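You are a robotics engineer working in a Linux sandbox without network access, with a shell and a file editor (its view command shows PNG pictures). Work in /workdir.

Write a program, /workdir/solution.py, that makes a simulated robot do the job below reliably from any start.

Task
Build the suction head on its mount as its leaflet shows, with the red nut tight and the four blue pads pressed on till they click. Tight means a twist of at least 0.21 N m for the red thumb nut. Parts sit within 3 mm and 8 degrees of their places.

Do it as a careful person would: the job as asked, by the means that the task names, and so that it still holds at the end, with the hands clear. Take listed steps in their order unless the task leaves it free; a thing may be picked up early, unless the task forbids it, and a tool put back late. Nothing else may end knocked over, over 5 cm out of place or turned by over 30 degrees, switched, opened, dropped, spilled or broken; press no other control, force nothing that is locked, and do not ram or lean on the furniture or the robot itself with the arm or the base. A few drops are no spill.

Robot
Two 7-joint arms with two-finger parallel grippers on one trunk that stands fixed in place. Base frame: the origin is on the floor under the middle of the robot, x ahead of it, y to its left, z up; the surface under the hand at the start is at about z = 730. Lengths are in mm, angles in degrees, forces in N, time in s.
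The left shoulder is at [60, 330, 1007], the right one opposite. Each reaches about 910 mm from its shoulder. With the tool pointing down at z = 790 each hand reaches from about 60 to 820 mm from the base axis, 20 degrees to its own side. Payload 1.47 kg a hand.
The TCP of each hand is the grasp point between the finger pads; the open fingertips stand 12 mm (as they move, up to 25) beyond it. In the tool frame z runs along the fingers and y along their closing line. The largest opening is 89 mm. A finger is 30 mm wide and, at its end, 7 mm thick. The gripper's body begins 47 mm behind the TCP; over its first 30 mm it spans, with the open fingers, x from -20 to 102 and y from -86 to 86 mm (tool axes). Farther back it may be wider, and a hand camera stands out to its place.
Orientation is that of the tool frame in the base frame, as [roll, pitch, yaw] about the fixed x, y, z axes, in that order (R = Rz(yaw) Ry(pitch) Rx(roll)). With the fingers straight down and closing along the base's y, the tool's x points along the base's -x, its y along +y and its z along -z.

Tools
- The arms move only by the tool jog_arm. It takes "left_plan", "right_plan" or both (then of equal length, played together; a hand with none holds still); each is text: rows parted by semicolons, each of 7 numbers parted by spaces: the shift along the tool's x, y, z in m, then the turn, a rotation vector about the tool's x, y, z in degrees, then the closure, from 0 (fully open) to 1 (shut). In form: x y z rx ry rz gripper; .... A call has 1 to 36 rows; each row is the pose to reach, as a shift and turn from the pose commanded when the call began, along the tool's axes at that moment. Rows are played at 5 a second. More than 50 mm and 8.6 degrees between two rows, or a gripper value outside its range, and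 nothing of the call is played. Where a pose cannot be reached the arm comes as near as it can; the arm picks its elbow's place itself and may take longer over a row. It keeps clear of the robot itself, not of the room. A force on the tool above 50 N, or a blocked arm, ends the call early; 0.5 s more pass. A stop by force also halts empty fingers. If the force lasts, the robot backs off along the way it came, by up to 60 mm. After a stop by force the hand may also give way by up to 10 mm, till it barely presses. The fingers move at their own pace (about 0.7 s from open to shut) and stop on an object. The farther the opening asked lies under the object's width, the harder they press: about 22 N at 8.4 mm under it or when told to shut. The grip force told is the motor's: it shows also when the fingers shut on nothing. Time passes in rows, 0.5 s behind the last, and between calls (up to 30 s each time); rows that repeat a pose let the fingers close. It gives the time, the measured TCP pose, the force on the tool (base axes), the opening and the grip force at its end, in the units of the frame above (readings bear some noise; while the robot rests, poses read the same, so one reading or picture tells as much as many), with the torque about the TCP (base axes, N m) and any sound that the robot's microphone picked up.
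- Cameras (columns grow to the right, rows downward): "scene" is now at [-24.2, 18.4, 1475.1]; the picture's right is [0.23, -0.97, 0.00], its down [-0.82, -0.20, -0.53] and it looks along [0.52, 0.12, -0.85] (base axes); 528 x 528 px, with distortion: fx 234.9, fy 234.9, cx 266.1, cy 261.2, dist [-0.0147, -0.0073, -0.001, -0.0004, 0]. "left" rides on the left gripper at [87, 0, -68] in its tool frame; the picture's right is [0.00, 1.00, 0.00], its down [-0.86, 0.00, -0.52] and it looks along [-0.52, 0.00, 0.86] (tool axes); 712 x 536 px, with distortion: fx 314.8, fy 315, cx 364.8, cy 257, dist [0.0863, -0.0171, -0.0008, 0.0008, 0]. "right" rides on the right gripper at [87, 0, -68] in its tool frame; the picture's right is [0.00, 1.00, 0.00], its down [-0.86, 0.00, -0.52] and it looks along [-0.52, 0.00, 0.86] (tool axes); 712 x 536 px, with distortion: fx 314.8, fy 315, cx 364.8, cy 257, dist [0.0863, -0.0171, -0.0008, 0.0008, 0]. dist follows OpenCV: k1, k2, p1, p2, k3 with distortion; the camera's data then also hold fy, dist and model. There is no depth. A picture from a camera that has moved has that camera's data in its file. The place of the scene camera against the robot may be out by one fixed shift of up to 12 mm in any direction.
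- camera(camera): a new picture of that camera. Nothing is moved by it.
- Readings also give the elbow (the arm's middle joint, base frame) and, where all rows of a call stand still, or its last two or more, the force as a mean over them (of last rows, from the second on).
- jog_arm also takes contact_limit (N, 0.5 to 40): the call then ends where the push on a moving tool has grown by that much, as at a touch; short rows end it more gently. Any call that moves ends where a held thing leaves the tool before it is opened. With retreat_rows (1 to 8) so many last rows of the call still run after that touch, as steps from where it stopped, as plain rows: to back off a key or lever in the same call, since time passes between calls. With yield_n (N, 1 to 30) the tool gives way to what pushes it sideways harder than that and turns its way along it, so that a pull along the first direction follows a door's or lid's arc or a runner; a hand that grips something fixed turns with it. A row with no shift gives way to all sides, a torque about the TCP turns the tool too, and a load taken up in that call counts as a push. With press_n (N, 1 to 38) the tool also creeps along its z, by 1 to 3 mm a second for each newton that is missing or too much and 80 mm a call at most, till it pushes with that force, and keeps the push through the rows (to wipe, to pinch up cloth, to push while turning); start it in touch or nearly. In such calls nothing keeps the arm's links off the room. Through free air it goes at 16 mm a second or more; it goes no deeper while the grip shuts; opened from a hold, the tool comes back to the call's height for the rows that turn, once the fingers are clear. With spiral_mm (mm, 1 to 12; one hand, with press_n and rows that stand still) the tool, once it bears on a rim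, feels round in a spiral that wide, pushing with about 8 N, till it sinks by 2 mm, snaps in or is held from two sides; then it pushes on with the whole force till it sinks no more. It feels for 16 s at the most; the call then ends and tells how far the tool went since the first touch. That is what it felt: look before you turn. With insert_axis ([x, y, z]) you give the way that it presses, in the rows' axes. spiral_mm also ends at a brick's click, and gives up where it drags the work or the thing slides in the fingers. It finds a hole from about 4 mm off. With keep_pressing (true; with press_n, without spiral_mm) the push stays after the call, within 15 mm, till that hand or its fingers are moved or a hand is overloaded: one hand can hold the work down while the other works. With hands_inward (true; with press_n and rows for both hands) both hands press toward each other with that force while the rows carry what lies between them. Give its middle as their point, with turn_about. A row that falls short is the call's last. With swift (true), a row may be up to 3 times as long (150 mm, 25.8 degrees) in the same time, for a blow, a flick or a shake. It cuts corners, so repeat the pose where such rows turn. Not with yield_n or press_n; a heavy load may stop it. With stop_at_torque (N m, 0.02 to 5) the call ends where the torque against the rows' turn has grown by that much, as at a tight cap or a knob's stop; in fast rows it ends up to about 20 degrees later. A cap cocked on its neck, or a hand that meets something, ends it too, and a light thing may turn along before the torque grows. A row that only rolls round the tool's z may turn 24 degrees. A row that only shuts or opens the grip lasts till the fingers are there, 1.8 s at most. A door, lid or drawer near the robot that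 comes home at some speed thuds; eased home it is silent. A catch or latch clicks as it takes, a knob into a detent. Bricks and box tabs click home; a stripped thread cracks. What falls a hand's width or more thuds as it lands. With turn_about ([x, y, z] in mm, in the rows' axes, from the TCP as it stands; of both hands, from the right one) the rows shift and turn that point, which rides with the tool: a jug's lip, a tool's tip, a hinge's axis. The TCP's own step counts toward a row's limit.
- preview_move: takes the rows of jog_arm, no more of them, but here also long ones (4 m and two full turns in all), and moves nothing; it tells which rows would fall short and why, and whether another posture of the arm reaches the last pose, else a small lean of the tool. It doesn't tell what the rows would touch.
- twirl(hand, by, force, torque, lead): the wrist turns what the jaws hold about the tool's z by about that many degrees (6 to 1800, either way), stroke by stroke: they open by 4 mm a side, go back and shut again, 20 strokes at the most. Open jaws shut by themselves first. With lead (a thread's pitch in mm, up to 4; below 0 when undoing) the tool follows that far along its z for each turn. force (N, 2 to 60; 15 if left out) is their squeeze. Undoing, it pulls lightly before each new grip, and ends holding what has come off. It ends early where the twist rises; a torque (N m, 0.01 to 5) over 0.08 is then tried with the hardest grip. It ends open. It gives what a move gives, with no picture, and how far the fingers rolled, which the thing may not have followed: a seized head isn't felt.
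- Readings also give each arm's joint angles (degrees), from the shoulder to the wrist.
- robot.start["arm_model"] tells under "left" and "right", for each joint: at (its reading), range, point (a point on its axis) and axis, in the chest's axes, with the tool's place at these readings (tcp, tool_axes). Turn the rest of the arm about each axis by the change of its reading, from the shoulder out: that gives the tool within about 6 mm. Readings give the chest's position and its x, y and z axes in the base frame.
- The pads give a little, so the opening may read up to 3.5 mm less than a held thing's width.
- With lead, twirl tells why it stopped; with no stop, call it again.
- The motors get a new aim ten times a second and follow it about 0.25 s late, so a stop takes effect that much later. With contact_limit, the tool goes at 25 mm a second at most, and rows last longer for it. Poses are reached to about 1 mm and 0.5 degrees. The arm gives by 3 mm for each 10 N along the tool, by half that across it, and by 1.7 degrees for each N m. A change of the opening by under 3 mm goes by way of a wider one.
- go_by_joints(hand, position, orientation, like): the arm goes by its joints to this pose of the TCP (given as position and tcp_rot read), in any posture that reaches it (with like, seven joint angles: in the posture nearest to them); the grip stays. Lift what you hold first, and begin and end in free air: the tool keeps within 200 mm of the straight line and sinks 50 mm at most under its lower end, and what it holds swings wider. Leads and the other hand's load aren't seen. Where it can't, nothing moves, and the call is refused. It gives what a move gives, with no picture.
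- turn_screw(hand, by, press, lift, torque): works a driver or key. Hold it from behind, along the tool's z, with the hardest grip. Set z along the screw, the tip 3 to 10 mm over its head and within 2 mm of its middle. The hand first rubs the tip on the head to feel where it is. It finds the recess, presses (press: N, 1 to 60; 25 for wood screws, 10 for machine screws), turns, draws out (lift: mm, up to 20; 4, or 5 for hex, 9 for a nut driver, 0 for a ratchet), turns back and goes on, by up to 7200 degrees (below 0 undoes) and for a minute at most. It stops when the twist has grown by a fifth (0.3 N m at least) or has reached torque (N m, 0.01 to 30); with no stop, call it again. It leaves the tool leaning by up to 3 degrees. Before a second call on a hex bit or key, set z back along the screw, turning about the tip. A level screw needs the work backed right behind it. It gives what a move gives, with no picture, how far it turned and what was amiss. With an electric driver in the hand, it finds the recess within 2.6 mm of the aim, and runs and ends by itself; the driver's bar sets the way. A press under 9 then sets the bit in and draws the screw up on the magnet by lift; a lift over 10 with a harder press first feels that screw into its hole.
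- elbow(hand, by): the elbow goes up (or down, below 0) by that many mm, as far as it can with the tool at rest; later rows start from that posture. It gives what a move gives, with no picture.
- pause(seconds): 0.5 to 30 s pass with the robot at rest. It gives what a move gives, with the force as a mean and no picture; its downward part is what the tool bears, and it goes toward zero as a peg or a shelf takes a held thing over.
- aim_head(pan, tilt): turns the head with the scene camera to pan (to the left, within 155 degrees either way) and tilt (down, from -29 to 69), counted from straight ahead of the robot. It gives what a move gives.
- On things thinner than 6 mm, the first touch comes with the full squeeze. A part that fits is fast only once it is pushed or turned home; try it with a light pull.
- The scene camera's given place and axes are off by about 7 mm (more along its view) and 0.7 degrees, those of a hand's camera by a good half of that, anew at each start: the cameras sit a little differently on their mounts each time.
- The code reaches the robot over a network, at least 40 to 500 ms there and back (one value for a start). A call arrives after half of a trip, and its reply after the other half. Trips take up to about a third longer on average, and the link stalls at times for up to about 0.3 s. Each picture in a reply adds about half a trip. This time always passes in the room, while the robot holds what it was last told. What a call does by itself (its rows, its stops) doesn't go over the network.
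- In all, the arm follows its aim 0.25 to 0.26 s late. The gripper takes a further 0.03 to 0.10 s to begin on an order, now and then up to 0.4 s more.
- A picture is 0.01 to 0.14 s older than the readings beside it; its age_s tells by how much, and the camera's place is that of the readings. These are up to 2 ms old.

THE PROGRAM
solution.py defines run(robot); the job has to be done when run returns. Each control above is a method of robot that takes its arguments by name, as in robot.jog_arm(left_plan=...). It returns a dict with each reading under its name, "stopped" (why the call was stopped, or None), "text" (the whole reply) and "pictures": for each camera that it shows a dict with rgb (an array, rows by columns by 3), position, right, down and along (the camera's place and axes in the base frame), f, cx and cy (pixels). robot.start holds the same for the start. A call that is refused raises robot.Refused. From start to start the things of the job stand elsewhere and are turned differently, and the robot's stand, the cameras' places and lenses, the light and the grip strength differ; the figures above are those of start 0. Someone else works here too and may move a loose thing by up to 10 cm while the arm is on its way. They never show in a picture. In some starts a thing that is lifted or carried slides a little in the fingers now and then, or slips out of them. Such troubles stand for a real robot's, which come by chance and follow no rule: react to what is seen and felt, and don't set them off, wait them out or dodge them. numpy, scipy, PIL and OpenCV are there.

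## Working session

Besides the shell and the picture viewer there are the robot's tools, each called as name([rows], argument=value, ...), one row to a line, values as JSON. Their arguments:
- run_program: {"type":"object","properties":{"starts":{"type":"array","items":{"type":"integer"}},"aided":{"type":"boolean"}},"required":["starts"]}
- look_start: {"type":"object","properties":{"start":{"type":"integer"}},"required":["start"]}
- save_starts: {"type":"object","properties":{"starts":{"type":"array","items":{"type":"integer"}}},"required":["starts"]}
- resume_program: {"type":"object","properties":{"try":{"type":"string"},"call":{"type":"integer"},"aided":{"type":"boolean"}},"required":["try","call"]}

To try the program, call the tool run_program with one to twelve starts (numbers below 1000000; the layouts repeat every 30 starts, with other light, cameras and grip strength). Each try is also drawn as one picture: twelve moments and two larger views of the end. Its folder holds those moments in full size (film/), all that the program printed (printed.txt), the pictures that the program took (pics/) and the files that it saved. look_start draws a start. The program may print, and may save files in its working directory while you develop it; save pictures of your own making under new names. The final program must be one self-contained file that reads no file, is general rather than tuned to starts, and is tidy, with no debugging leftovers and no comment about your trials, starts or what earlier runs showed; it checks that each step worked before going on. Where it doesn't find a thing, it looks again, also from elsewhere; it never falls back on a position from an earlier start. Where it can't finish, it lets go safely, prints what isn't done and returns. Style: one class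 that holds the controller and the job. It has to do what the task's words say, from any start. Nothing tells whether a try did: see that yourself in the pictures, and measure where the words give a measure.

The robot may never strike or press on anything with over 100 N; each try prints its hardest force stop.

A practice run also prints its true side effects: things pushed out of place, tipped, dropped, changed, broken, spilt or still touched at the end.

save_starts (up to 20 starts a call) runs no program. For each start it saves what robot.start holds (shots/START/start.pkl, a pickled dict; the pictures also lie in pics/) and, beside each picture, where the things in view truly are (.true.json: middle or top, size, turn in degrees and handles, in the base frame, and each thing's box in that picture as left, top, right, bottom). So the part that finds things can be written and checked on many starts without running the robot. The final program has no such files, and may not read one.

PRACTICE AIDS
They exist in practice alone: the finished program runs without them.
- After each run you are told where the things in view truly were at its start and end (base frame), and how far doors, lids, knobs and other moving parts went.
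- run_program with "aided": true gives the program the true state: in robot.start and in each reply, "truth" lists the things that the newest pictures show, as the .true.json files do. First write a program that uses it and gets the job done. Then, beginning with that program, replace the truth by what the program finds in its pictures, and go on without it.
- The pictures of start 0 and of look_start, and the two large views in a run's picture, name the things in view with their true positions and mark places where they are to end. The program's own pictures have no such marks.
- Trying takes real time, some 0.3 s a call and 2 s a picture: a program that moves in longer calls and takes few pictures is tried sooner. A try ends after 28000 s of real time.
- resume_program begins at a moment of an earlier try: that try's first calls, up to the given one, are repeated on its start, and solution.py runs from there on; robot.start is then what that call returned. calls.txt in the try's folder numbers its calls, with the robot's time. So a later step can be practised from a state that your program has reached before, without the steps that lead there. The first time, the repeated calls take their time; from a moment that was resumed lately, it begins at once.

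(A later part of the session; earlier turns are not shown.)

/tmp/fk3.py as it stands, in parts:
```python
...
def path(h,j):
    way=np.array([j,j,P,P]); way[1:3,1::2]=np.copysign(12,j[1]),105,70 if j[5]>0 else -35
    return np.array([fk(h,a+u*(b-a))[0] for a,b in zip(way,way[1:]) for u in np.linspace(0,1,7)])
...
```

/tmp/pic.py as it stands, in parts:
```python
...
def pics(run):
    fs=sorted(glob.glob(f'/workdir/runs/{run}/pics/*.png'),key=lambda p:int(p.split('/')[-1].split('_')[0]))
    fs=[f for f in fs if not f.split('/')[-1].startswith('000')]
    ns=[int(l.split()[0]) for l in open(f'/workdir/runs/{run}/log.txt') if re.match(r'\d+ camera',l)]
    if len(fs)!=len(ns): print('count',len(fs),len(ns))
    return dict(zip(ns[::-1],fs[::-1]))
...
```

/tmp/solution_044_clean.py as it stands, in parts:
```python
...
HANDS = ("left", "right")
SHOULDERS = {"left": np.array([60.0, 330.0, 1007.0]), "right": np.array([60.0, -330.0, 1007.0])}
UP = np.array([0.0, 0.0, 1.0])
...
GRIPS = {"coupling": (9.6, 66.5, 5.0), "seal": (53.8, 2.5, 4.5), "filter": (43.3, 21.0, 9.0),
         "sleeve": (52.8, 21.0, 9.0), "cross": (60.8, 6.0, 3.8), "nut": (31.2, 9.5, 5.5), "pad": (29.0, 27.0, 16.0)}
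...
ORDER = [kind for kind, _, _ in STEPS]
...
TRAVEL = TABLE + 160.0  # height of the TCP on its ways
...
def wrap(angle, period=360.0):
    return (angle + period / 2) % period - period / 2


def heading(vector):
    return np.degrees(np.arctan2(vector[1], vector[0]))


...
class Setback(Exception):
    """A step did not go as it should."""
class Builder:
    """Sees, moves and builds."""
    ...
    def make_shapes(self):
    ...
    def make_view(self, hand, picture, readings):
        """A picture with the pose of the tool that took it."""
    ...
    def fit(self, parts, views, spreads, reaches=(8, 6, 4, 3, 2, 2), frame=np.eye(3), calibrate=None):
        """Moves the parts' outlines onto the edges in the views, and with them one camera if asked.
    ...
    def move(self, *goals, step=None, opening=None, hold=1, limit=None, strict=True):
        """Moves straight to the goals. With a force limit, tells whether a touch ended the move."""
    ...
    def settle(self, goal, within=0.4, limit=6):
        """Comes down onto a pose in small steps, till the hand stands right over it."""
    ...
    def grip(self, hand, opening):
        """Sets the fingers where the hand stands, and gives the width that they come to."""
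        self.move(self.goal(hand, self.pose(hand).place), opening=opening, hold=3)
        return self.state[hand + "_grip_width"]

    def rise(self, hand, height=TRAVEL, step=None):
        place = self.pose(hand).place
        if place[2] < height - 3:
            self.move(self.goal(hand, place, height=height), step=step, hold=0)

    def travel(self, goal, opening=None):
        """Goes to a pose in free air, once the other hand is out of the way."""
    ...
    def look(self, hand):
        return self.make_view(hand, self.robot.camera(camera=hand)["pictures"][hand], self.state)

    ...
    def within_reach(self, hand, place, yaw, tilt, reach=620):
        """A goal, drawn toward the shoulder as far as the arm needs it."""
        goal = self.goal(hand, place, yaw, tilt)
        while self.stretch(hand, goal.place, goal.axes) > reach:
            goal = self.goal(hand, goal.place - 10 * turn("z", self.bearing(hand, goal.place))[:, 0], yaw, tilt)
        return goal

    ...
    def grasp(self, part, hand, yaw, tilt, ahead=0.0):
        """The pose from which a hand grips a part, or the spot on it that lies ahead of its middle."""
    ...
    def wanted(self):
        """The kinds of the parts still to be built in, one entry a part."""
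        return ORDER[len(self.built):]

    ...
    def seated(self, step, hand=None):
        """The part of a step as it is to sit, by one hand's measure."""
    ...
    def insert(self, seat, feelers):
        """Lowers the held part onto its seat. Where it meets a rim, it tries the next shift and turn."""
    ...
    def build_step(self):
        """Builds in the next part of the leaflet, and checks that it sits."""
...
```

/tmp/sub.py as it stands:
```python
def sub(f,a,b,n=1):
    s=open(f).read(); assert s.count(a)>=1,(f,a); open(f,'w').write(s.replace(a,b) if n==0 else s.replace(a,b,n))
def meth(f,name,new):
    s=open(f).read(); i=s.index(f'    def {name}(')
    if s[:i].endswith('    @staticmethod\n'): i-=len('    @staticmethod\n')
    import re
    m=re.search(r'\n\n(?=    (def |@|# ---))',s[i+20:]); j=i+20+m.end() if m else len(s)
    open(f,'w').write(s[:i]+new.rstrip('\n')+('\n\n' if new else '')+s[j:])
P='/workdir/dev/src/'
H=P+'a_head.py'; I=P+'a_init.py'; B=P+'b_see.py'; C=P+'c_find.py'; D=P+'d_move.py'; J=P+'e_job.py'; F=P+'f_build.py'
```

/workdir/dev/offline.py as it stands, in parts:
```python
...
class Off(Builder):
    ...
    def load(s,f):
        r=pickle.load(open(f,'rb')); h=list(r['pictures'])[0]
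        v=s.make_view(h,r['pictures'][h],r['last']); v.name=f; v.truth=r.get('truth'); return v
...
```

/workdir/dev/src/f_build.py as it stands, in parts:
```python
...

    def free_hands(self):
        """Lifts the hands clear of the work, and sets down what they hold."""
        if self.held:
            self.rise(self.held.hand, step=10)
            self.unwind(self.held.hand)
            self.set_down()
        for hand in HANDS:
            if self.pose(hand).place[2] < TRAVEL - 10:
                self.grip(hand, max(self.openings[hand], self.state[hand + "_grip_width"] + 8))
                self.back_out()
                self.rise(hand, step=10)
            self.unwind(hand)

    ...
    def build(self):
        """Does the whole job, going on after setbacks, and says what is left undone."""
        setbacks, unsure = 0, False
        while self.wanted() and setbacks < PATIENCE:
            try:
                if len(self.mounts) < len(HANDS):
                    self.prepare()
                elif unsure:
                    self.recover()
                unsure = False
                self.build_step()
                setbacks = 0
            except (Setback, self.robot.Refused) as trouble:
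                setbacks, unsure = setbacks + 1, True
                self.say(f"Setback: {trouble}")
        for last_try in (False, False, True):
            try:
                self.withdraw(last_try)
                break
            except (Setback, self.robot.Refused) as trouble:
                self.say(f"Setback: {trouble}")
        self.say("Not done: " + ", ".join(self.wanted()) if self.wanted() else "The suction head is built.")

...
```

```bash
cd /workdir && cat > /tmp/e13.py <<'EOF'
exec(open('/tmp/sub.py').read())
sub(F,'''    def free_hands(self):''','''    def square_up(self):
        """Turns the finished head back to the middle of its play on the mount, if it has crept round."""
        hand = min(HANDS, key=lambda hand: np.linalg.norm(SHOULDERS[hand] - self.mount.place))
        target, width = self.seated(ORDER.index("cross"), hand), GRIPS["cross"][0]
        bearing, square = self.bearing(hand, target.place), heading(target.axes[:, 0])
        yaw = bearing + wrap(square + 45 - bearing, 90)
        for tries_left in (2, 1, 0):
            self.travel(self.within_reach(hand, np.r_[target.place[:2], TRAVEL + 30], yaw, 0), opening=width + 15)
            cross = Record(**vars(target))
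            self.fit([cross], [self.look(hand)], [(1, 1, 0.3, 0.2, 0.2, 4)])
            if abs(wrap(heading(cross.axes[:, 0]) - square)) < 1.5:
                return
            goal = self.grasp(cross, hand, yaw, 0)
            if not tries_left or self.move(self.goal(hand, goal.place + UP * 50), limit=4) or not self.settle(goal):
                raise Setback("the cross stays a little turned")
            self.grip(hand, width - 3)  # fingers that close between its arms bring it into line
            self.grip(hand, width + 15)
            self.rise(hand, step=10)

    def free_hands(self):''')
sub(F,'''                self.build_step()
                setbacks = 0
''','''                self.build_step()
                setbacks = 0
                if not self.wanted():
                    self.square_up()
''')
EOF
python3 /tmp/e13.py; cat > /tmp/tw.py <<'EOF'
import glob,pickle,sys,numpy as np,cv2
sys.path.insert(0,'/tmp'); from pic import pics
exec(''.join(open(f).read() for f in sorted(glob.glob('/workdir/dev/src/*.py'))))
b=Builder.__new__(Builder); b.shapes=b.make_shapes()
for d in sorted(glob.glob('/workdir/runs/02[68]*')+glob.glob('/workdir/runs/03[08]*')):
    f=max(glob.glob(d+'/v*.pkl'),key=lambda f:int(f.split('/v')[-1][:-4])); r=pickle.load(open(f,'rb'))
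    if len(r['mem']['built'])!=10: continue
    n=int(f.split('/v')[-1][:-4]); h=list(r['pictures'])[0]
    b.cameras={k:Record(**c) for k,c in r['cams'].items()}
    for k,v in r['mem'].items(): setattr(b,k,v)
    p=dict(r['pictures'][h],rgb=cv2.imread(pics(d.split('/')[-1])[n])[...,::-1])
    v=b.make_view(h,p,r['last']); t=b.seated(5,h); c=Record(**vars(t)); b.fit([c],[v],[(1,1,.3,.2,.2,4)])
    T=r['truth']; T=T.get('things',[]) if isinstance(T,dict) else T
    tr=[x for x in T if 'silver cross' in x['name']]
    print(d[-12:],h,f"{wrap(heading(c.axes[:,0])-heading(t.axes[:,0])):+.1f} s{c.score:.2f}",(c.place-t.place).round(1),[wrap(x['yaw'],90) for x in tr])
EOF
python3 /tmp/tw.py
```

```text
026_start240 right +0.9 s0.70 [ 0.  -0.3 -0.1] [1.0]
026_start258 right -1.9 s0.69 [-0.3 -0.6 -0.1] [-2.0]
026_start264 left +2.6 s0.63 [-0.3 -0.8 -0.1] [3.0]
026_start267 right -2.1 s0.74 [-0.1  0.7 -0. ] [-2.0]
026_start271 right +1.9 s0.69 [ 0.2  0.2 -0.1] [2.0]
026_start276 right -1.3 s0.74 [-0.5  0.6 -0. ] [-1.0]
026_start282 right -0.8 s0.65 [ 0.5 -0.2 -0.1] [-1.0]
026_start289 right +0.7 s0.70 [ 0.1  0.2 -0.1] [1.0]
028_start302 left +0.4 s0.70 [-0.2  0.4 -0.1] [0.0]
028_start312 right +0.0 s0.00 [0. 0. 0.] [0.0]
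028_start313 left -1.4 s0.66 [ 0.5  0.3 -0.1] [-1.0]
028_start314 left +1.1 s0.65 [-0.4  0.2 -0.1] [1.0]
028_start315 right -0.3 s0.67 [-0.4 -0.3 -0.1] [0.0]
028_start316 left -0.6 s0.67 [ 0.1 -0.5 -0.1] [-1.0]
028_start317 left +0.4 s0.70 [ 0.6  0.3 -0.1] [0.0]
028_start318 right -0.9 s0.66 [-0.4  0.6 -0.1] [-1.0]
028_start319 right -1.1 s0.68 [-0.1  0.4 -0.1] [-1.0]
028_start320 left +0.4 s0.68 [-0.5  0.  -0. ] [0.0]
028_start321 right +0.1 s0.71 [ 0.6 -0.1 -0.1] [0.0]
028_start322 right -1.2 s0.67 [-0.3 -0.9 -0. ] [-1.0]
030_start312 right -1.0 s0.68 [-0.7 -0.2  0. ] [-1.0]
030_start321 right -0.1 s0.70 [ 0.1  0.1 -0.1] [0.0]
030_start323 left -0.7 s0.68 [ 0.2 -0.4 -0.1] [-1.0]
030_start324 left +0.3 s0.71 [ 0.   0.5 -0.1] [0.0]
030_start325 right -0.4 s0.70 [ 0.8  0.5 -0.1] [0.0]
030_start326 right +1.0 s0.70 [ 0.7 -0.1 -0.1] [1.0]
030_start327 left +0.9 s0.67 [ 0.1  0.4 -0.1] [1.0]
030_start328 left -0.9 s0.68 [ 0.4  0.3 -0.1] [-1.0]
030_start329 left -1.0 s0.72 [ 0.2 -0.4 -0.1] [-1.0]
038_start336 right -0.7 s0.68 [ 0.5  0.6 -0.2] [-1.0]
```

```bash
cd /workdir; cmp solution.py /tmp/solution_044_clean.py && echo same; wc -l solution.py; diff -r dev/src /tmp/src_044; ls; ls dev
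```

```text
same
1464 solution.py
diff -r dev/src/f_build.py /tmp/src_044/f_build.py
141,159d140
<     def square_up(self):
<         """Turns the finished head back to the middle of its play on the mount, if it has crept round."""
<         hand = min(HANDS, key=lambda hand: np.linalg.norm(SHOULDERS[hand] - self.mount.place))
<         target, width = self.seated(ORDER.index("cross"), hand), GRIPS["cross"][0]
<         bearing, square = self.bearing(hand, target.place), heading(target.axes[:, 0])
<         yaw = bearing + wrap(square + 45 - bearing, 90)
<         for tries_left in (2, 1, 0):
<             self.travel(self.within_reach(hand, np.r_[target.place[:2], TRAVEL + 30], yaw, 0), opening=width + 15)
<             cross = Record(**vars(target))
<             self.fit([cross], [self.look(hand)], [(1, 1, 0.3, 0.2, 0.2, 4)])
<             if abs(wrap(heading(cross.axes[:, 0]) - square)) < 1.5:
<                 return
<             goal = self.grasp(cross, hand, yaw, 0)
<             if not tries_left or self.move(self.goal(hand, goal.place + UP * 50), limit=4) or not self.settle(goal):
<                 raise Setback("the cross stays a little turned")
<             self.grip(hand, width - 3)  # fingers that close between its arms bring it into line
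<             self.grip(hand, width + 15)
<             self.rise(hand, step=10)
< 
204,205d184
<                 if not self.wanted():
<                     self.square_up()
dev
pics
runs
shots
solution.py
start0
ba.py
base.py
data.pkl
data.py
dbg.py
drop.py
ev.py
evd.py
evs.py
feas.py
kin.py
layouts.py
mk.py
mont.py
near.py
offline.py
rect.py
run.py
rundbg.py
src
t_cross.py
t_probe.py
t_probe2.py
t_resume.py
t_unwind.py
```

```bash
cd /workdir; cat dev/src/f_build.py
```

```text
    # ------------------------------------------------------------------ building

    def seated(self, step, hand=None):
        """The part of a step as it is to sit, by one hand's measure."""
        kind, height, _ = STEPS[step]
        base = self.mounts.get(hand, self.mount)
        place = base.place
        if kind == "pad":
            base = next((part for part in self.built if part.kind == "cross"), base)
            place = base.place + base.axes @ NIPPLES[step - ORDER.index("pad")]
        return Record(kind=kind, place=np.r_[place[:2], TABLE + height], axes=base.axes)

    def hover(self, hand, yaw, tilt=0.0):
        """Goes to where the camera sees the whole stack."""
        tall = self.wanted()[0] == "pad" or self.wanted()[0] == "cross" and not (self.held or self.placed)
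        self.travel(self.within_reach(hand, np.r_[self.mount.place[:2], TRAVEL + 30 * tall], yaw, tilt))

    def insert(self, seat, feelers):
        """Lowers the held part onto its seat. Where it meets a rim, it tries the next shift and turn."""
        hand, slide = seat.hand, STEPS[len(self.built)][2]
        level = slide
        overhang = max(0.0, fingertip(self.held.width) - self.held.offset[2] - 2)  # the fingertips may land first
        for shift, twist in feelers:
            self.settle(self.goal(hand, seat.place + shift + UP * (level + 2), seat.yaw + twist, seat.tilt))
            level, before = self.pose(hand).place[2] - seat.place[2], np.inf
            while level < before - 4:
                self.move(self.goal(hand, height=seat.place[2] - 5), step=3.0 if level > 30 else 1.6, limit=4)
                level, before = self.pose(hand).place[2] - seat.place[2], level
                if level < min(5.0, slide / 2) + overhang:
                    return True
                self.aims[hand].place = self.pose(hand).place + 0.12 * np.array(self.state[hand + "_contact_force"])
        self.move(self.goal(hand, height=seat.place[2] + slide + 8), step=4, hold=0)
        return False

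    def put_on(self):
        """Takes the held part to its seat, and lets go of it there."""
        hand, kind = self.held.hand, self.held.kind
        seat = self.plan_seat(self.held) or self.aims[hand]
        for radius, count in ((0.0, 1), (1.0, 5), (2.0, 9)):
            self.hover(hand, seat.yaw, seat.tilt)
            view = self.check_hold()
            if kind == "pad":
                self.fit([self.built[ORDER.index("cross")]], [view], [(1, 1, 0.3, 0.2, 0.2, 4)])
            seat, self.clicked = self.plan_seat(self.held), False
            if seat is None:
                raise Setback(f"the {kind} cannot be put on as it is held")
            feelers = [(shift, 0.0) for shift in [np.zeros(3), *circle(radius, 0, count)]]
            if kind in KEYED:
                feelers[1:1] = [(np.zeros(3), side * (3.0 + 2.5 * radius)) for side in (1, -1)]
            now = self.pose(hand)
            if np.linalg.norm((now.place - seat.place)[:2]) > 3 or abs(now.yaw - seat.yaw) > 10:
                self.move(self.goal(hand, seat.place, seat.yaw, seat.tilt, height=TRAVEL))
            if self.insert(seat, feelers):
                break
        else:
            raise Setback(f"the {kind} would not go onto its seat")
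        if kind == "pad" and not self.clicked:
            self.move(self.goal(hand, self.pose(hand).place, height=seat.place[2] - 8), step=1.2, limit=8)
        self.placed = True
        self.release()

    def working_hand(self):
        """The hand that is nearest to the present seat, of those that reach it."""
        return min(self.builders(), key=lambda hand: np.linalg.norm(self.pose(hand).place - self.mount.place))

    def inspect(self):
        """The part of the present step as it is seen on its seat or on its way down to it, or None."""
        hand, slide = self.working_hand(), STEPS[len(self.built)][2]
        bearing = self.bearing(hand, self.mount.place)
        for wrist in (np.clip(self.aims[hand].yaw - bearing, -110, 110), 60, -60):
            self.hover(hand, bearing + wrist)
            view, target, fits = self.look(hand), self.seated(len(self.built), hand), []
            for above in np.arange(0, slide + 4, 8.0):
                part = Record(kind=target.kind, place=target.place + UP * above, axes=target.axes)
                self.fit([part], [view], [(1, 1, 4, 0.01, 0.01, 3 if part.kind == "cross" else 0.01)])
                part.gap = part.place[2] - target.place[2]
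                part.score -= 0.25 * (part.gap > 12)
                fits.append(part)
            part = max(fits, key=lambda part: part.score)
            if part.score > 0.45 and self.apart(part, target) < 3.5 + 0.2 * abs(part.gap) and part.gap > -4:
                return part
        return None

    def tighten(self):
        """Runs the nut down its thread; tells whether the wrist came to feel well over the twist asked for."""
        hand = self.working_hand()
        nut = self.seated(len(self.built), hand)
        goal = self.grasp(nut, hand, self.bearing(hand, nut.place), 0)
        height = goal.place[2] + THREAD / 2
        if np.linalg.norm((self.pose(hand).place - goal.place)[:2]) > 5:
            self.travel(self.goal(hand, goal.place, goal.yaw, 0, height=TRAVEL))
        self.move(self.goal(hand, goal.place, goal.yaw, 0, height=height + 25), opening=GRIPS["nut"][0] + 16, hold=0)
        for torque in (0.3, 0.3, 0.3, 0.3, 0.26, 0.24):
            if not self.settle(self.goal(hand, goal.place, goal.yaw, 0, height=height), within=0.6):
                raise Setback("the fingers met something on the way to the nut")
            self.state = self.robot.twirl(hand=hand, by=1800, lead=PITCH, torque=torque)
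            self.aims[hand], self.openings[hand] = self.pose(hand), self.state[hand + "_grip_width"]
            height = max(self.aims[hand].place[2], goal.place[2])
            if "torque asked" in self.state["text"]:
                return True
        return False

    def push_home(self):
        """Presses the pad on its nipple with the shut fingertips; tells whether it clicked."""
        hand = self.working_hand()
        top = self.seated(len(self.built), hand).place + UP * (PROFILES["pad"][-1][1] + fingertip(0))
        self.travel(self.goal(hand, top, self.bearing(hand, top), 0, height=TRAVEL), opening=0)
        self.settle(self.goal(hand, top + UP * 13), within=1.0)
        for force in (6, 12):
            if not self.clicked:
                self.move(self.goal(hand, top - UP * 12), step=1.5, limit=force)
        self.ease(hand)
        self.rise(hand, step=10)
        return self.clicked

    def build_step(self):
        """Builds in the next part of the leaflet, and checks that it sits."""
        kind = ORDER[len(self.built)]
        if not self.placed:
            self.make_way()
            self.fetch(self.choose(kind))
            self.put_on()
        for _ in range(3):
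            fast = self.tighten() if kind == "nut" else kind != "pad" or self.clicked or self.push_home()
            part = self.inspect()
            if part is None:
                self.take_stock()
                self.placed = self.missing(kind)
                if not self.placed:
                    break
            if fast and (part is None or part.gap < 4):
                self.built.append(self.seated(len(self.built)))
                self.placed = False
                return
            if part and part.gap >= 4 and not (kind in ("nut", "pad") and fast):
                self.parts, self.placed = [*self.parts, part], False
                self.fetch(part, seen_by=[self.working_hand()])
                self.put_on()
        raise Setback(f"the {kind} is not on its seat")

    def square_up(self):
        """Turns the finished head back to the middle of its play on the mount, if it has crept round."""
        hand = min(HANDS, key=lambda hand: np.linalg.norm(SHOULDERS[hand] - self.mount.place))
        target, width = self.seated(ORDER.index("cross"), hand), GRIPS["cross"][0]
        bearing, square = self.bearing(hand, target.place), heading(target.axes[:, 0])
        yaw = bearing + wrap(square + 45 - bearing, 90)
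        for tries_left in (2, 1, 0):
            self.travel(self.within_reach(hand, np.r_[target.place[:2], TRAVEL + 30], yaw, 0), opening=width + 15)
            cross = Record(**vars(target))
            self.fit([cross], [self.look(hand)], [(1, 1, 0.3, 0.2, 0.2, 4)])
            if abs(wrap(heading(cross.axes[:, 0]) - square)) < 1.5:
                return
            goal = self.grasp(cross, hand, yaw, 0)
            if not tries_left or self.move(self.goal(hand, goal.place + UP * 50), limit=4) or not self.settle(goal):
                raise Setback("the cross stays a little turned")
            self.grip(hand, width - 3)  # fingers that close between its arms bring it into line
            self.grip(hand, width + 15)
            self.rise(hand, step=10)

    def free_hands(self):
        """Lifts the hands clear of the work, and sets down what they hold."""
        if self.held:
            self.rise(self.held.hand, step=10)
            self.unwind(self.held.hand)
            self.set_down()
        for hand in HANDS:
            if self.pose(hand).place[2] < TRAVEL - 10:
                self.grip(hand, max(self.openings[hand], self.state[hand + "_grip_width"] + 8))
                self.back_out()
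                self.rise(hand, step=10)
            self.unwind(hand)

    def recover(self):
        """Finds out how things stand after a setback."""
        self.free_hands()
        if not (self.placed and self.inspect()):
            self.survey()
            self.clicked &= self.placed
            self.placed = self.missing(self.wanted()[0]) and (self.placed or self.inspect() is not None)

    def withdraw(self, at_once):
        """Empties and parks the hands; if it must be at once, a held part is let down right where it is."""
        if self.held and at_once:
            hand = self.held.hand
            self.move(self.goal(hand, self.pose(hand).place, height=TABLE), step=4, limit=3, strict=False)
            self.release()
        self.free_hands()
        for hand in HANDS:
            self.rise(hand)
            self.move(self.parking(hand), hold=0)

    def build(self):
        """Does the whole job, going on after setbacks, and says what is left undone."""
        setbacks, unsure = 0, False
        while self.wanted() and setbacks < PATIENCE:
            try:
                if len(self.mounts) < len(HANDS):
                    self.prepare()
                elif unsure:
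                    self.recover()
                unsure = False
                self.build_step()
                setbacks = 0
                if not self.wanted():
                    self.square_up()
            except (Setback, self.robot.Refused) as trouble:
                setbacks, unsure = setbacks + 1, True
                self.say(f"Setback: {trouble}")
        for last_try in (False, False, True):
            try:
                self.withdraw(last_try)
                break
            except (Setback, self.robot.Refused) as trouble:
                self.say(f"Setback: {trouble}")
        self.say("Not done: " + ", ".join(self.wanted()) if self.wanted() else "The suction head is built.")

    @staticmethod
    def say(text):
        print(text)
```

```bash
cd /workdir; cat dev/run.py dev/rundbg.py dev/dbg.py dev/mk.py; cat dev/src/a_head.py dev/src/a_init.py
```

```text
def run(robot):
    Builder(robot).build()
def run(robot):
    b=Debug(robot)
    try: b.build()
    except Exception: log('## CRASH',traceback.format_exc())
    print(''.join(l[:230]+('' if len(l)<=230 else '\n') for l in open('log.txt') if l.startswith('##') or l.startswith('  File') or 'Error' in l))
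import pickle,time,traceback
np.set_printoptions(precision=2,suppress=True,linewidth=200)
LOG=open('log.txt','w')
def log(*a):
    print(*a,file=LOG,flush=True)
class Spy:
    LIMIT=1900
    def __init__(s,r):
        s.r=r; s.start=r.start; s.Refused=r.Refused; s.n=0; s.last=r.start; s.truth=r.start.get('truth')
        if not all(h in (r.start.get('pictures') or {}) for h in HANDS):
            s.start=dict(r.start,pictures={h:r.camera(camera=h)['pictures'][h] for h in HANDS})
    def __getattr__(s,name):
        def call(**kw):
            if s.last['t']>s.LIMIT: raise RuntimeError('too long')
            s.n+=1; L=getattr(s.r,name)(**kw)
            if 'truth' in L: s.truth=L['truth']
            if name=='camera':
                pickle.dump({'pictures':{h:{k:v for k,v in p.items() if k!='rgb'} for h,p in L['pictures'].items()},'truth':L.get('truth'),'last':{k:v for k,v in s.last.items() if k not in('pictures','truth','text')},'err':{h:c.error.copy() for h,c in s.b.cameras.items()},'mem':{k:getattr(s.b,k) for k in ('parts','built','mount','leaflet','held','mounts','boards')},'cams':{h:vars(c).copy() for h,c in s.b.cameras.items()}},open(f'v{s.n:03d}.pkl','wb'))
                log(f'{s.n} camera',kw['camera']); return L
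            if name=='preview_move': return L
            s.last=L
            hs=[h for h in HANDS if h+'_plan' in kw or kw.get('hand')==h]
            x=[l[:150] for l in L['text'].split('\n') if not l.startswith(('left_','right_','chest','head','t:')) and 'joints allow' not in l]
            for h in hs:
                p=s.b.aims[h]
                log(f"{s.n} {name[:3]} {h[0]} t{L['t']} at",L[h+'_position'],'err',(np.array(L[h+'_position'])+UP*s.b.cameras[h].error[6]-p.place).round(1),f'y{p.yaw:.0f} t{p.tilt:.0f}','j7',L[h+'_joint angles'][6],'F',L[h+'_contact_force'],'w',L[h+'_grip_width'],*([f"lim{kw['contact_limit']}"] if 'contact_limit' in kw else []),*x)
            return L
        return call
def pp(p): return f"{p.kind} {p.place.round(2)} yaw {heading(p.axes[:,0]):.1f} lean {np.degrees(np.arccos(np.clip(p.axes[2,2],-1,1))):.1f} s{getattr(p,'score',-1):.2f}"
class Debug(Builder):
    def __init__(s,robot):
        s.lastfit=None; spy=Spy(robot); spy.b=s; super().__init__(spy)
    def tru(s,kind,near):
        T=s.robot.truth or []; T=T.get('things',[]) if isinstance(T,dict) else T
        name={'nut':'red thumb','filter':'white filter','seal':'orange seal','pad':'suction pad'}.get(kind,kind)
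        T=sorted([t for t in T if name in t['name']],key=lambda t:np.linalg.norm(np.array(t['centre'])-near))[:1]
        return [(t['centre'],t['yaw'],t['tilt']) for t in T]
    def survey(s,*a):
        super().survey(*a); log('SURVEY',s.mount and pp(s.mount),s.leaflet and (s.leaflet.foot,heading(s.leaflet.away),s.leaflet.ends),len(s.boards)); [log('   ',pp(p),s.tru(p.kind,p.place)) for p in s.parts]
    def calibrate(s,h):
        try: super().calibrate(h)
        finally: e=s.cameras[h].error; log('CALIB',h,e[:3],np.degrees(e[3:6]),e[6:],pp(s.mount))
    def confirm(s,part,hand,yaw):
        a=pp(part); r=super().confirm(part,hand,yaw); log('CONFIRM',r,a,'->',pp(part),s.tru(part.kind,part.place),len(s.parts)); return r
    def detect(s,views,kinds,*a):
        F=super().detect(views,kinds,*a)
        if len(views)==1: log('   seen',[f'{p.kind} {p.place[0]:.0f},{p.place[1]:.0f},{p.place[2]:.0f} {p.score:.2f}'+('' if p.axes[2,2]>.99 else f' up{p.axes[2,2]:.1f}') for p in F])
        return F
    def fit(s,parts,*a,**k):
        super().fit(parts,*a,**k); s.lastfit=max([parts[0]]+([s.lastfit] if s.lastfit else []),key=lambda p:p.score)
    def check_hold(s):
        s.lastfit=None; o=s.held.offset.copy(); v=super().check_hold(); c=s.carried()
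        log('HOLD',s.held.kind,o,'->',s.held.offset,f'tilt {s.upright_tilt(s.held):.1f} score {s.lastfit.score:.2f}','mid',s.middle(c),s.tru(c.kind,c.place)); return v
    def inspect(s):
        s.lastfit=None; r=super().inspect(); t=s.seated(len(s.built)); log('INSPECT',r if r is None else round(r.gap,1),pp(s.lastfit),'want',t.place,s.tru(t.kind,t.place)); return r
    def insert(s,seat,feelers):
        n=s.robot.n; r=super().insert(seat,feelers); log('INSERT',s.held.kind,r,'calls',s.robot.n-n,'rel',s.pose(seat.hand).place-seat.place,'clicked',s.clicked); return r
    def build_step(s):
        k=s.wanted()[0]; log('STEP',len(s.built),k,'t',s.state['t']); super().build_step()
    def set_down(s):
        p=super().set_down(); log('SETDOWN',pp(p)); return p
    def say(s,*a): log('##',f't{s.state["t"]:.0f} step{len(s.built)}',*a)
import glob,sys
src=''.join(open(f).read() for f in sorted(glob.glob('/workdir/dev/src/*.py')))
for f in sys.argv[1:]: src+='\n\n'+open(f).read()
open('/workdir/solution.py','w').write(src); compile(src,'solution.py','exec'); print(len(src.split('\n')),'lines')
"""Builds the suction head on its mount.

Order of the leaflet: coupling, seal, filter, sleeve, seal, cross, red nut, four pads.
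Everything is found with the hand cameras, by fitting the parts' outlines to the pictures.
Lengths are in mm, angles in degrees, places in the base frame.
"""
from contextlib import suppress
from itertools import permutations
from types import SimpleNamespace as Record

import cv2
import numpy as np
from scipy.spatial.transform import Rotation

HANDS = ("left", "right")
SHOULDERS = {"left": np.array([60.0, 330.0, 1007.0]), "right": np.array([60.0, -330.0, 1007.0])}
UP = np.array([0.0, 0.0, 1.0])
TABLE = 730.0
SHELF = TABLE + 83.4  # the top of the seated cross

# Outer profiles (radius, height over the underside) of the round bodies.
PROFILES = {
    "mount": [(41.7, 0), (41.7, 11.7)],
    "coupling": [(27.7, 0.5), (27.7, 19.6)],
    "seal": [(26.8, 0), (26.8, 4.8)],
    "filter": [(21.7, 1.5), (21.7, 27.6), (19.2, 30)],
    "sleeve": [(26.7, 0), (26.7, 29.7)],
    "cross": [(27.8, 0), (27.8, 11.7)],
    "nut": [(15.4, 4.5), (15.4, 14.7)],
    "pad": [(9.2, 0), (9.2, 11), (13.9, 15), (9, 19), (14.9, 27)],
}
POST = [(7.6, 26.0), (7.6, 59.5), (4.0, 86.0)]  # the post on the coupling
# Hue, hue tolerance and least saturation of the coloured parts; then hue and least saturation in glare.
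TINTS = {"seal": (20, 8, 0.53, 52, 0.38), "sleeve": (151, 22, 0.32, 165, 0.14), "nut": (2, 10, 0.3, 8, 0.26),
         "pad": (215, 14, 0.46, 185, 0.22), "wood": (33, 10, 0.24, 53, 0.15), "brass": (43, 7, 0.48, 58, 0.4)}
# The others are all but colourless: their range of brightness, against that of the whole picture.
GREYS = {"mount": (0.8, 9.0), "coupling": (0.0, 1.35), "filter": (0.95, 9.0), "cross": (0.8, 9.0)}
# Heights at which an upright part may rest: on the table, on a board, on its pedestal.
RESTS = {"pad": np.array([0.0, 8.0]), "seal": np.array([0.0, 8.0, 15.8])}
LYING = {"pad": 75.0, "coupling": 107.0}  # how far these lean when they lie on their sides
NIPPLES = 54.0 * np.array([[1, 0, 0], [0, 1, 0], [-1, 0, 0], [0, -1, 0]])
ARM = Record(width=21.6, length=66.8, spot=48.0)  # an arm of the cross, and how far out it can be gripped
# Width across the fingers, height of the held spot, and how far the fingertips pass that spot.
GRIPS = {"coupling": (9.6, 66.5, 5.0), "seal": (53.8, 2.5, 4.5), "filter": (43.3, 21.0, 9.0),
         "sleeve": (52.8, 21.0, 9.0), "cross": (60.8, 6.0, 3.8), "nut": (31.2, 9.5, 5.5), "pad": (29.0, 27.0, 16.0)}
# The leaflet's steps: part, height of its underside when seated, and how far it slides down a close fit.
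STEPS = [("coupling", 12.0, 9.0), ("seal", 31.8, 51.0), ("filter", 36.7, 46.0), ("sleeve", 36.7, 31.0),
         ("seal", 66.7, 16.0), ("cross", 71.7, 27.0), ("nut", 83.6, 7.0), *[("pad", 83.6, 10.0)] * 4]
ORDER = [kind for kind, _, _ in STEPS]
KEYED = ("coupling", "cross")  # these sit on a square
REVERSIBLE = ("seal", "filter", "sleeve")  # these are alike at both ends
THREAD = 8.0  # how far above its seat the nut takes the thread
PITCH = 1.25
TRAVEL = TABLE + 160.0  # height of the TCP on its ways
TILTS = (-30.0, 60.0)  # how far the tool can lean close over the table
ENTRY = 50.0  # length of the last way to a part, along the fingers
SHADOW = 110.0  # a part this near to the mount may be hidden under the cross
LEAFLET = 420.0  # width of the leaflet
STATION = 440.0  # how far to each side of the mount the next leaflets begin
POSTURE = [0.0, -35.0, 10.0, 140.0, 0.0, 75.0, 0.0]  # joint angles that leave an arm room every way
PATIENCE = 9  # setbacks in one step after which the job is given up


def turn(axis, degrees):
    return Rotation.from_euler(axis, degrees, degrees=True).as_matrix()


def wrap(angle, period=360.0):
    return (angle + period / 2) % period - period / 2


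def heading(vector):
    return np.degrees(np.arctan2(vector[1], vector[0]))


def circle(radius, height, count=24, shift=0.0):
    angles = (np.arange(count) + shift) * 2 * np.pi / count
    return np.c_[radius * np.cos(angles), radius * np.sin(angles), np.full(count, height)]


def tool_axes(yaw, tilt, roll=0.0):
    """Tool frame with its camera side toward yaw, and its fingers leaning that way by tilt and sideways by roll."""
    return turn("ZXY", [yaw, roll, -tilt]) * [1, -1, -1]


def angle_between(pose, goal):
    return np.linalg.norm([pose.yaw - goal.yaw, pose.tilt - goal.tilt, pose.roll])


def fingertip(width):
    """How far the fingertips stand beyond the TCP at an opening."""
    return np.sqrt(55.0 ** 2 - (width / 2 - 9.0) ** 2) - 30.0


class Setback(Exception):
    """A step did not go as it should."""


class Builder:
    """Sees, moves and builds."""

    def __init__(self, robot):
        self.robot = robot
        self.state = robot.start
        self.shapes = self.make_shapes()
        self.cameras = {}
        for hand in HANDS:
            picture = robot.start["pictures"][hand]
            tool = Rotation.from_euler("xyz", self.state[hand + "_tcp_rot"], degrees=True).as_matrix()
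            axes = np.array([picture["right"], picture["down"], picture["along"]]).T
            place = np.array(picture["position"]) - self.state[hand + "_position"]
            # The error holds the camera's shift and turn on its mount, and the error of the hand's height.
            self.cameras[hand] = Record(given=tool.T @ axes, place=tool.T @ place, error=np.zeros(7))
        self.aims = {hand: self.pose(hand) for hand in HANDS}
        self.openings = {hand: 89.0 for hand in HANDS}
        self.mount = self.leaflet = self.held = self.area = self.retreat = None
        self.mounts = {}            # the mount as each hand measures it
        self.parts = []             # loose parts
        self.decoys = []            # other things that look like fallen parts
        self.built = []             # seated parts
        self.overview = []          # the last pictures of the whole bench
        self.boards = np.zeros((0, 3))
        self.blocked = []           # poses that an arm did not get to
        self.cramped = set()        # arms that have fallen short in their present posture
        self.placed = False         # whether the part of the present step has been put on
        self.clicked = False        # whether it has been heard to snap in
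```

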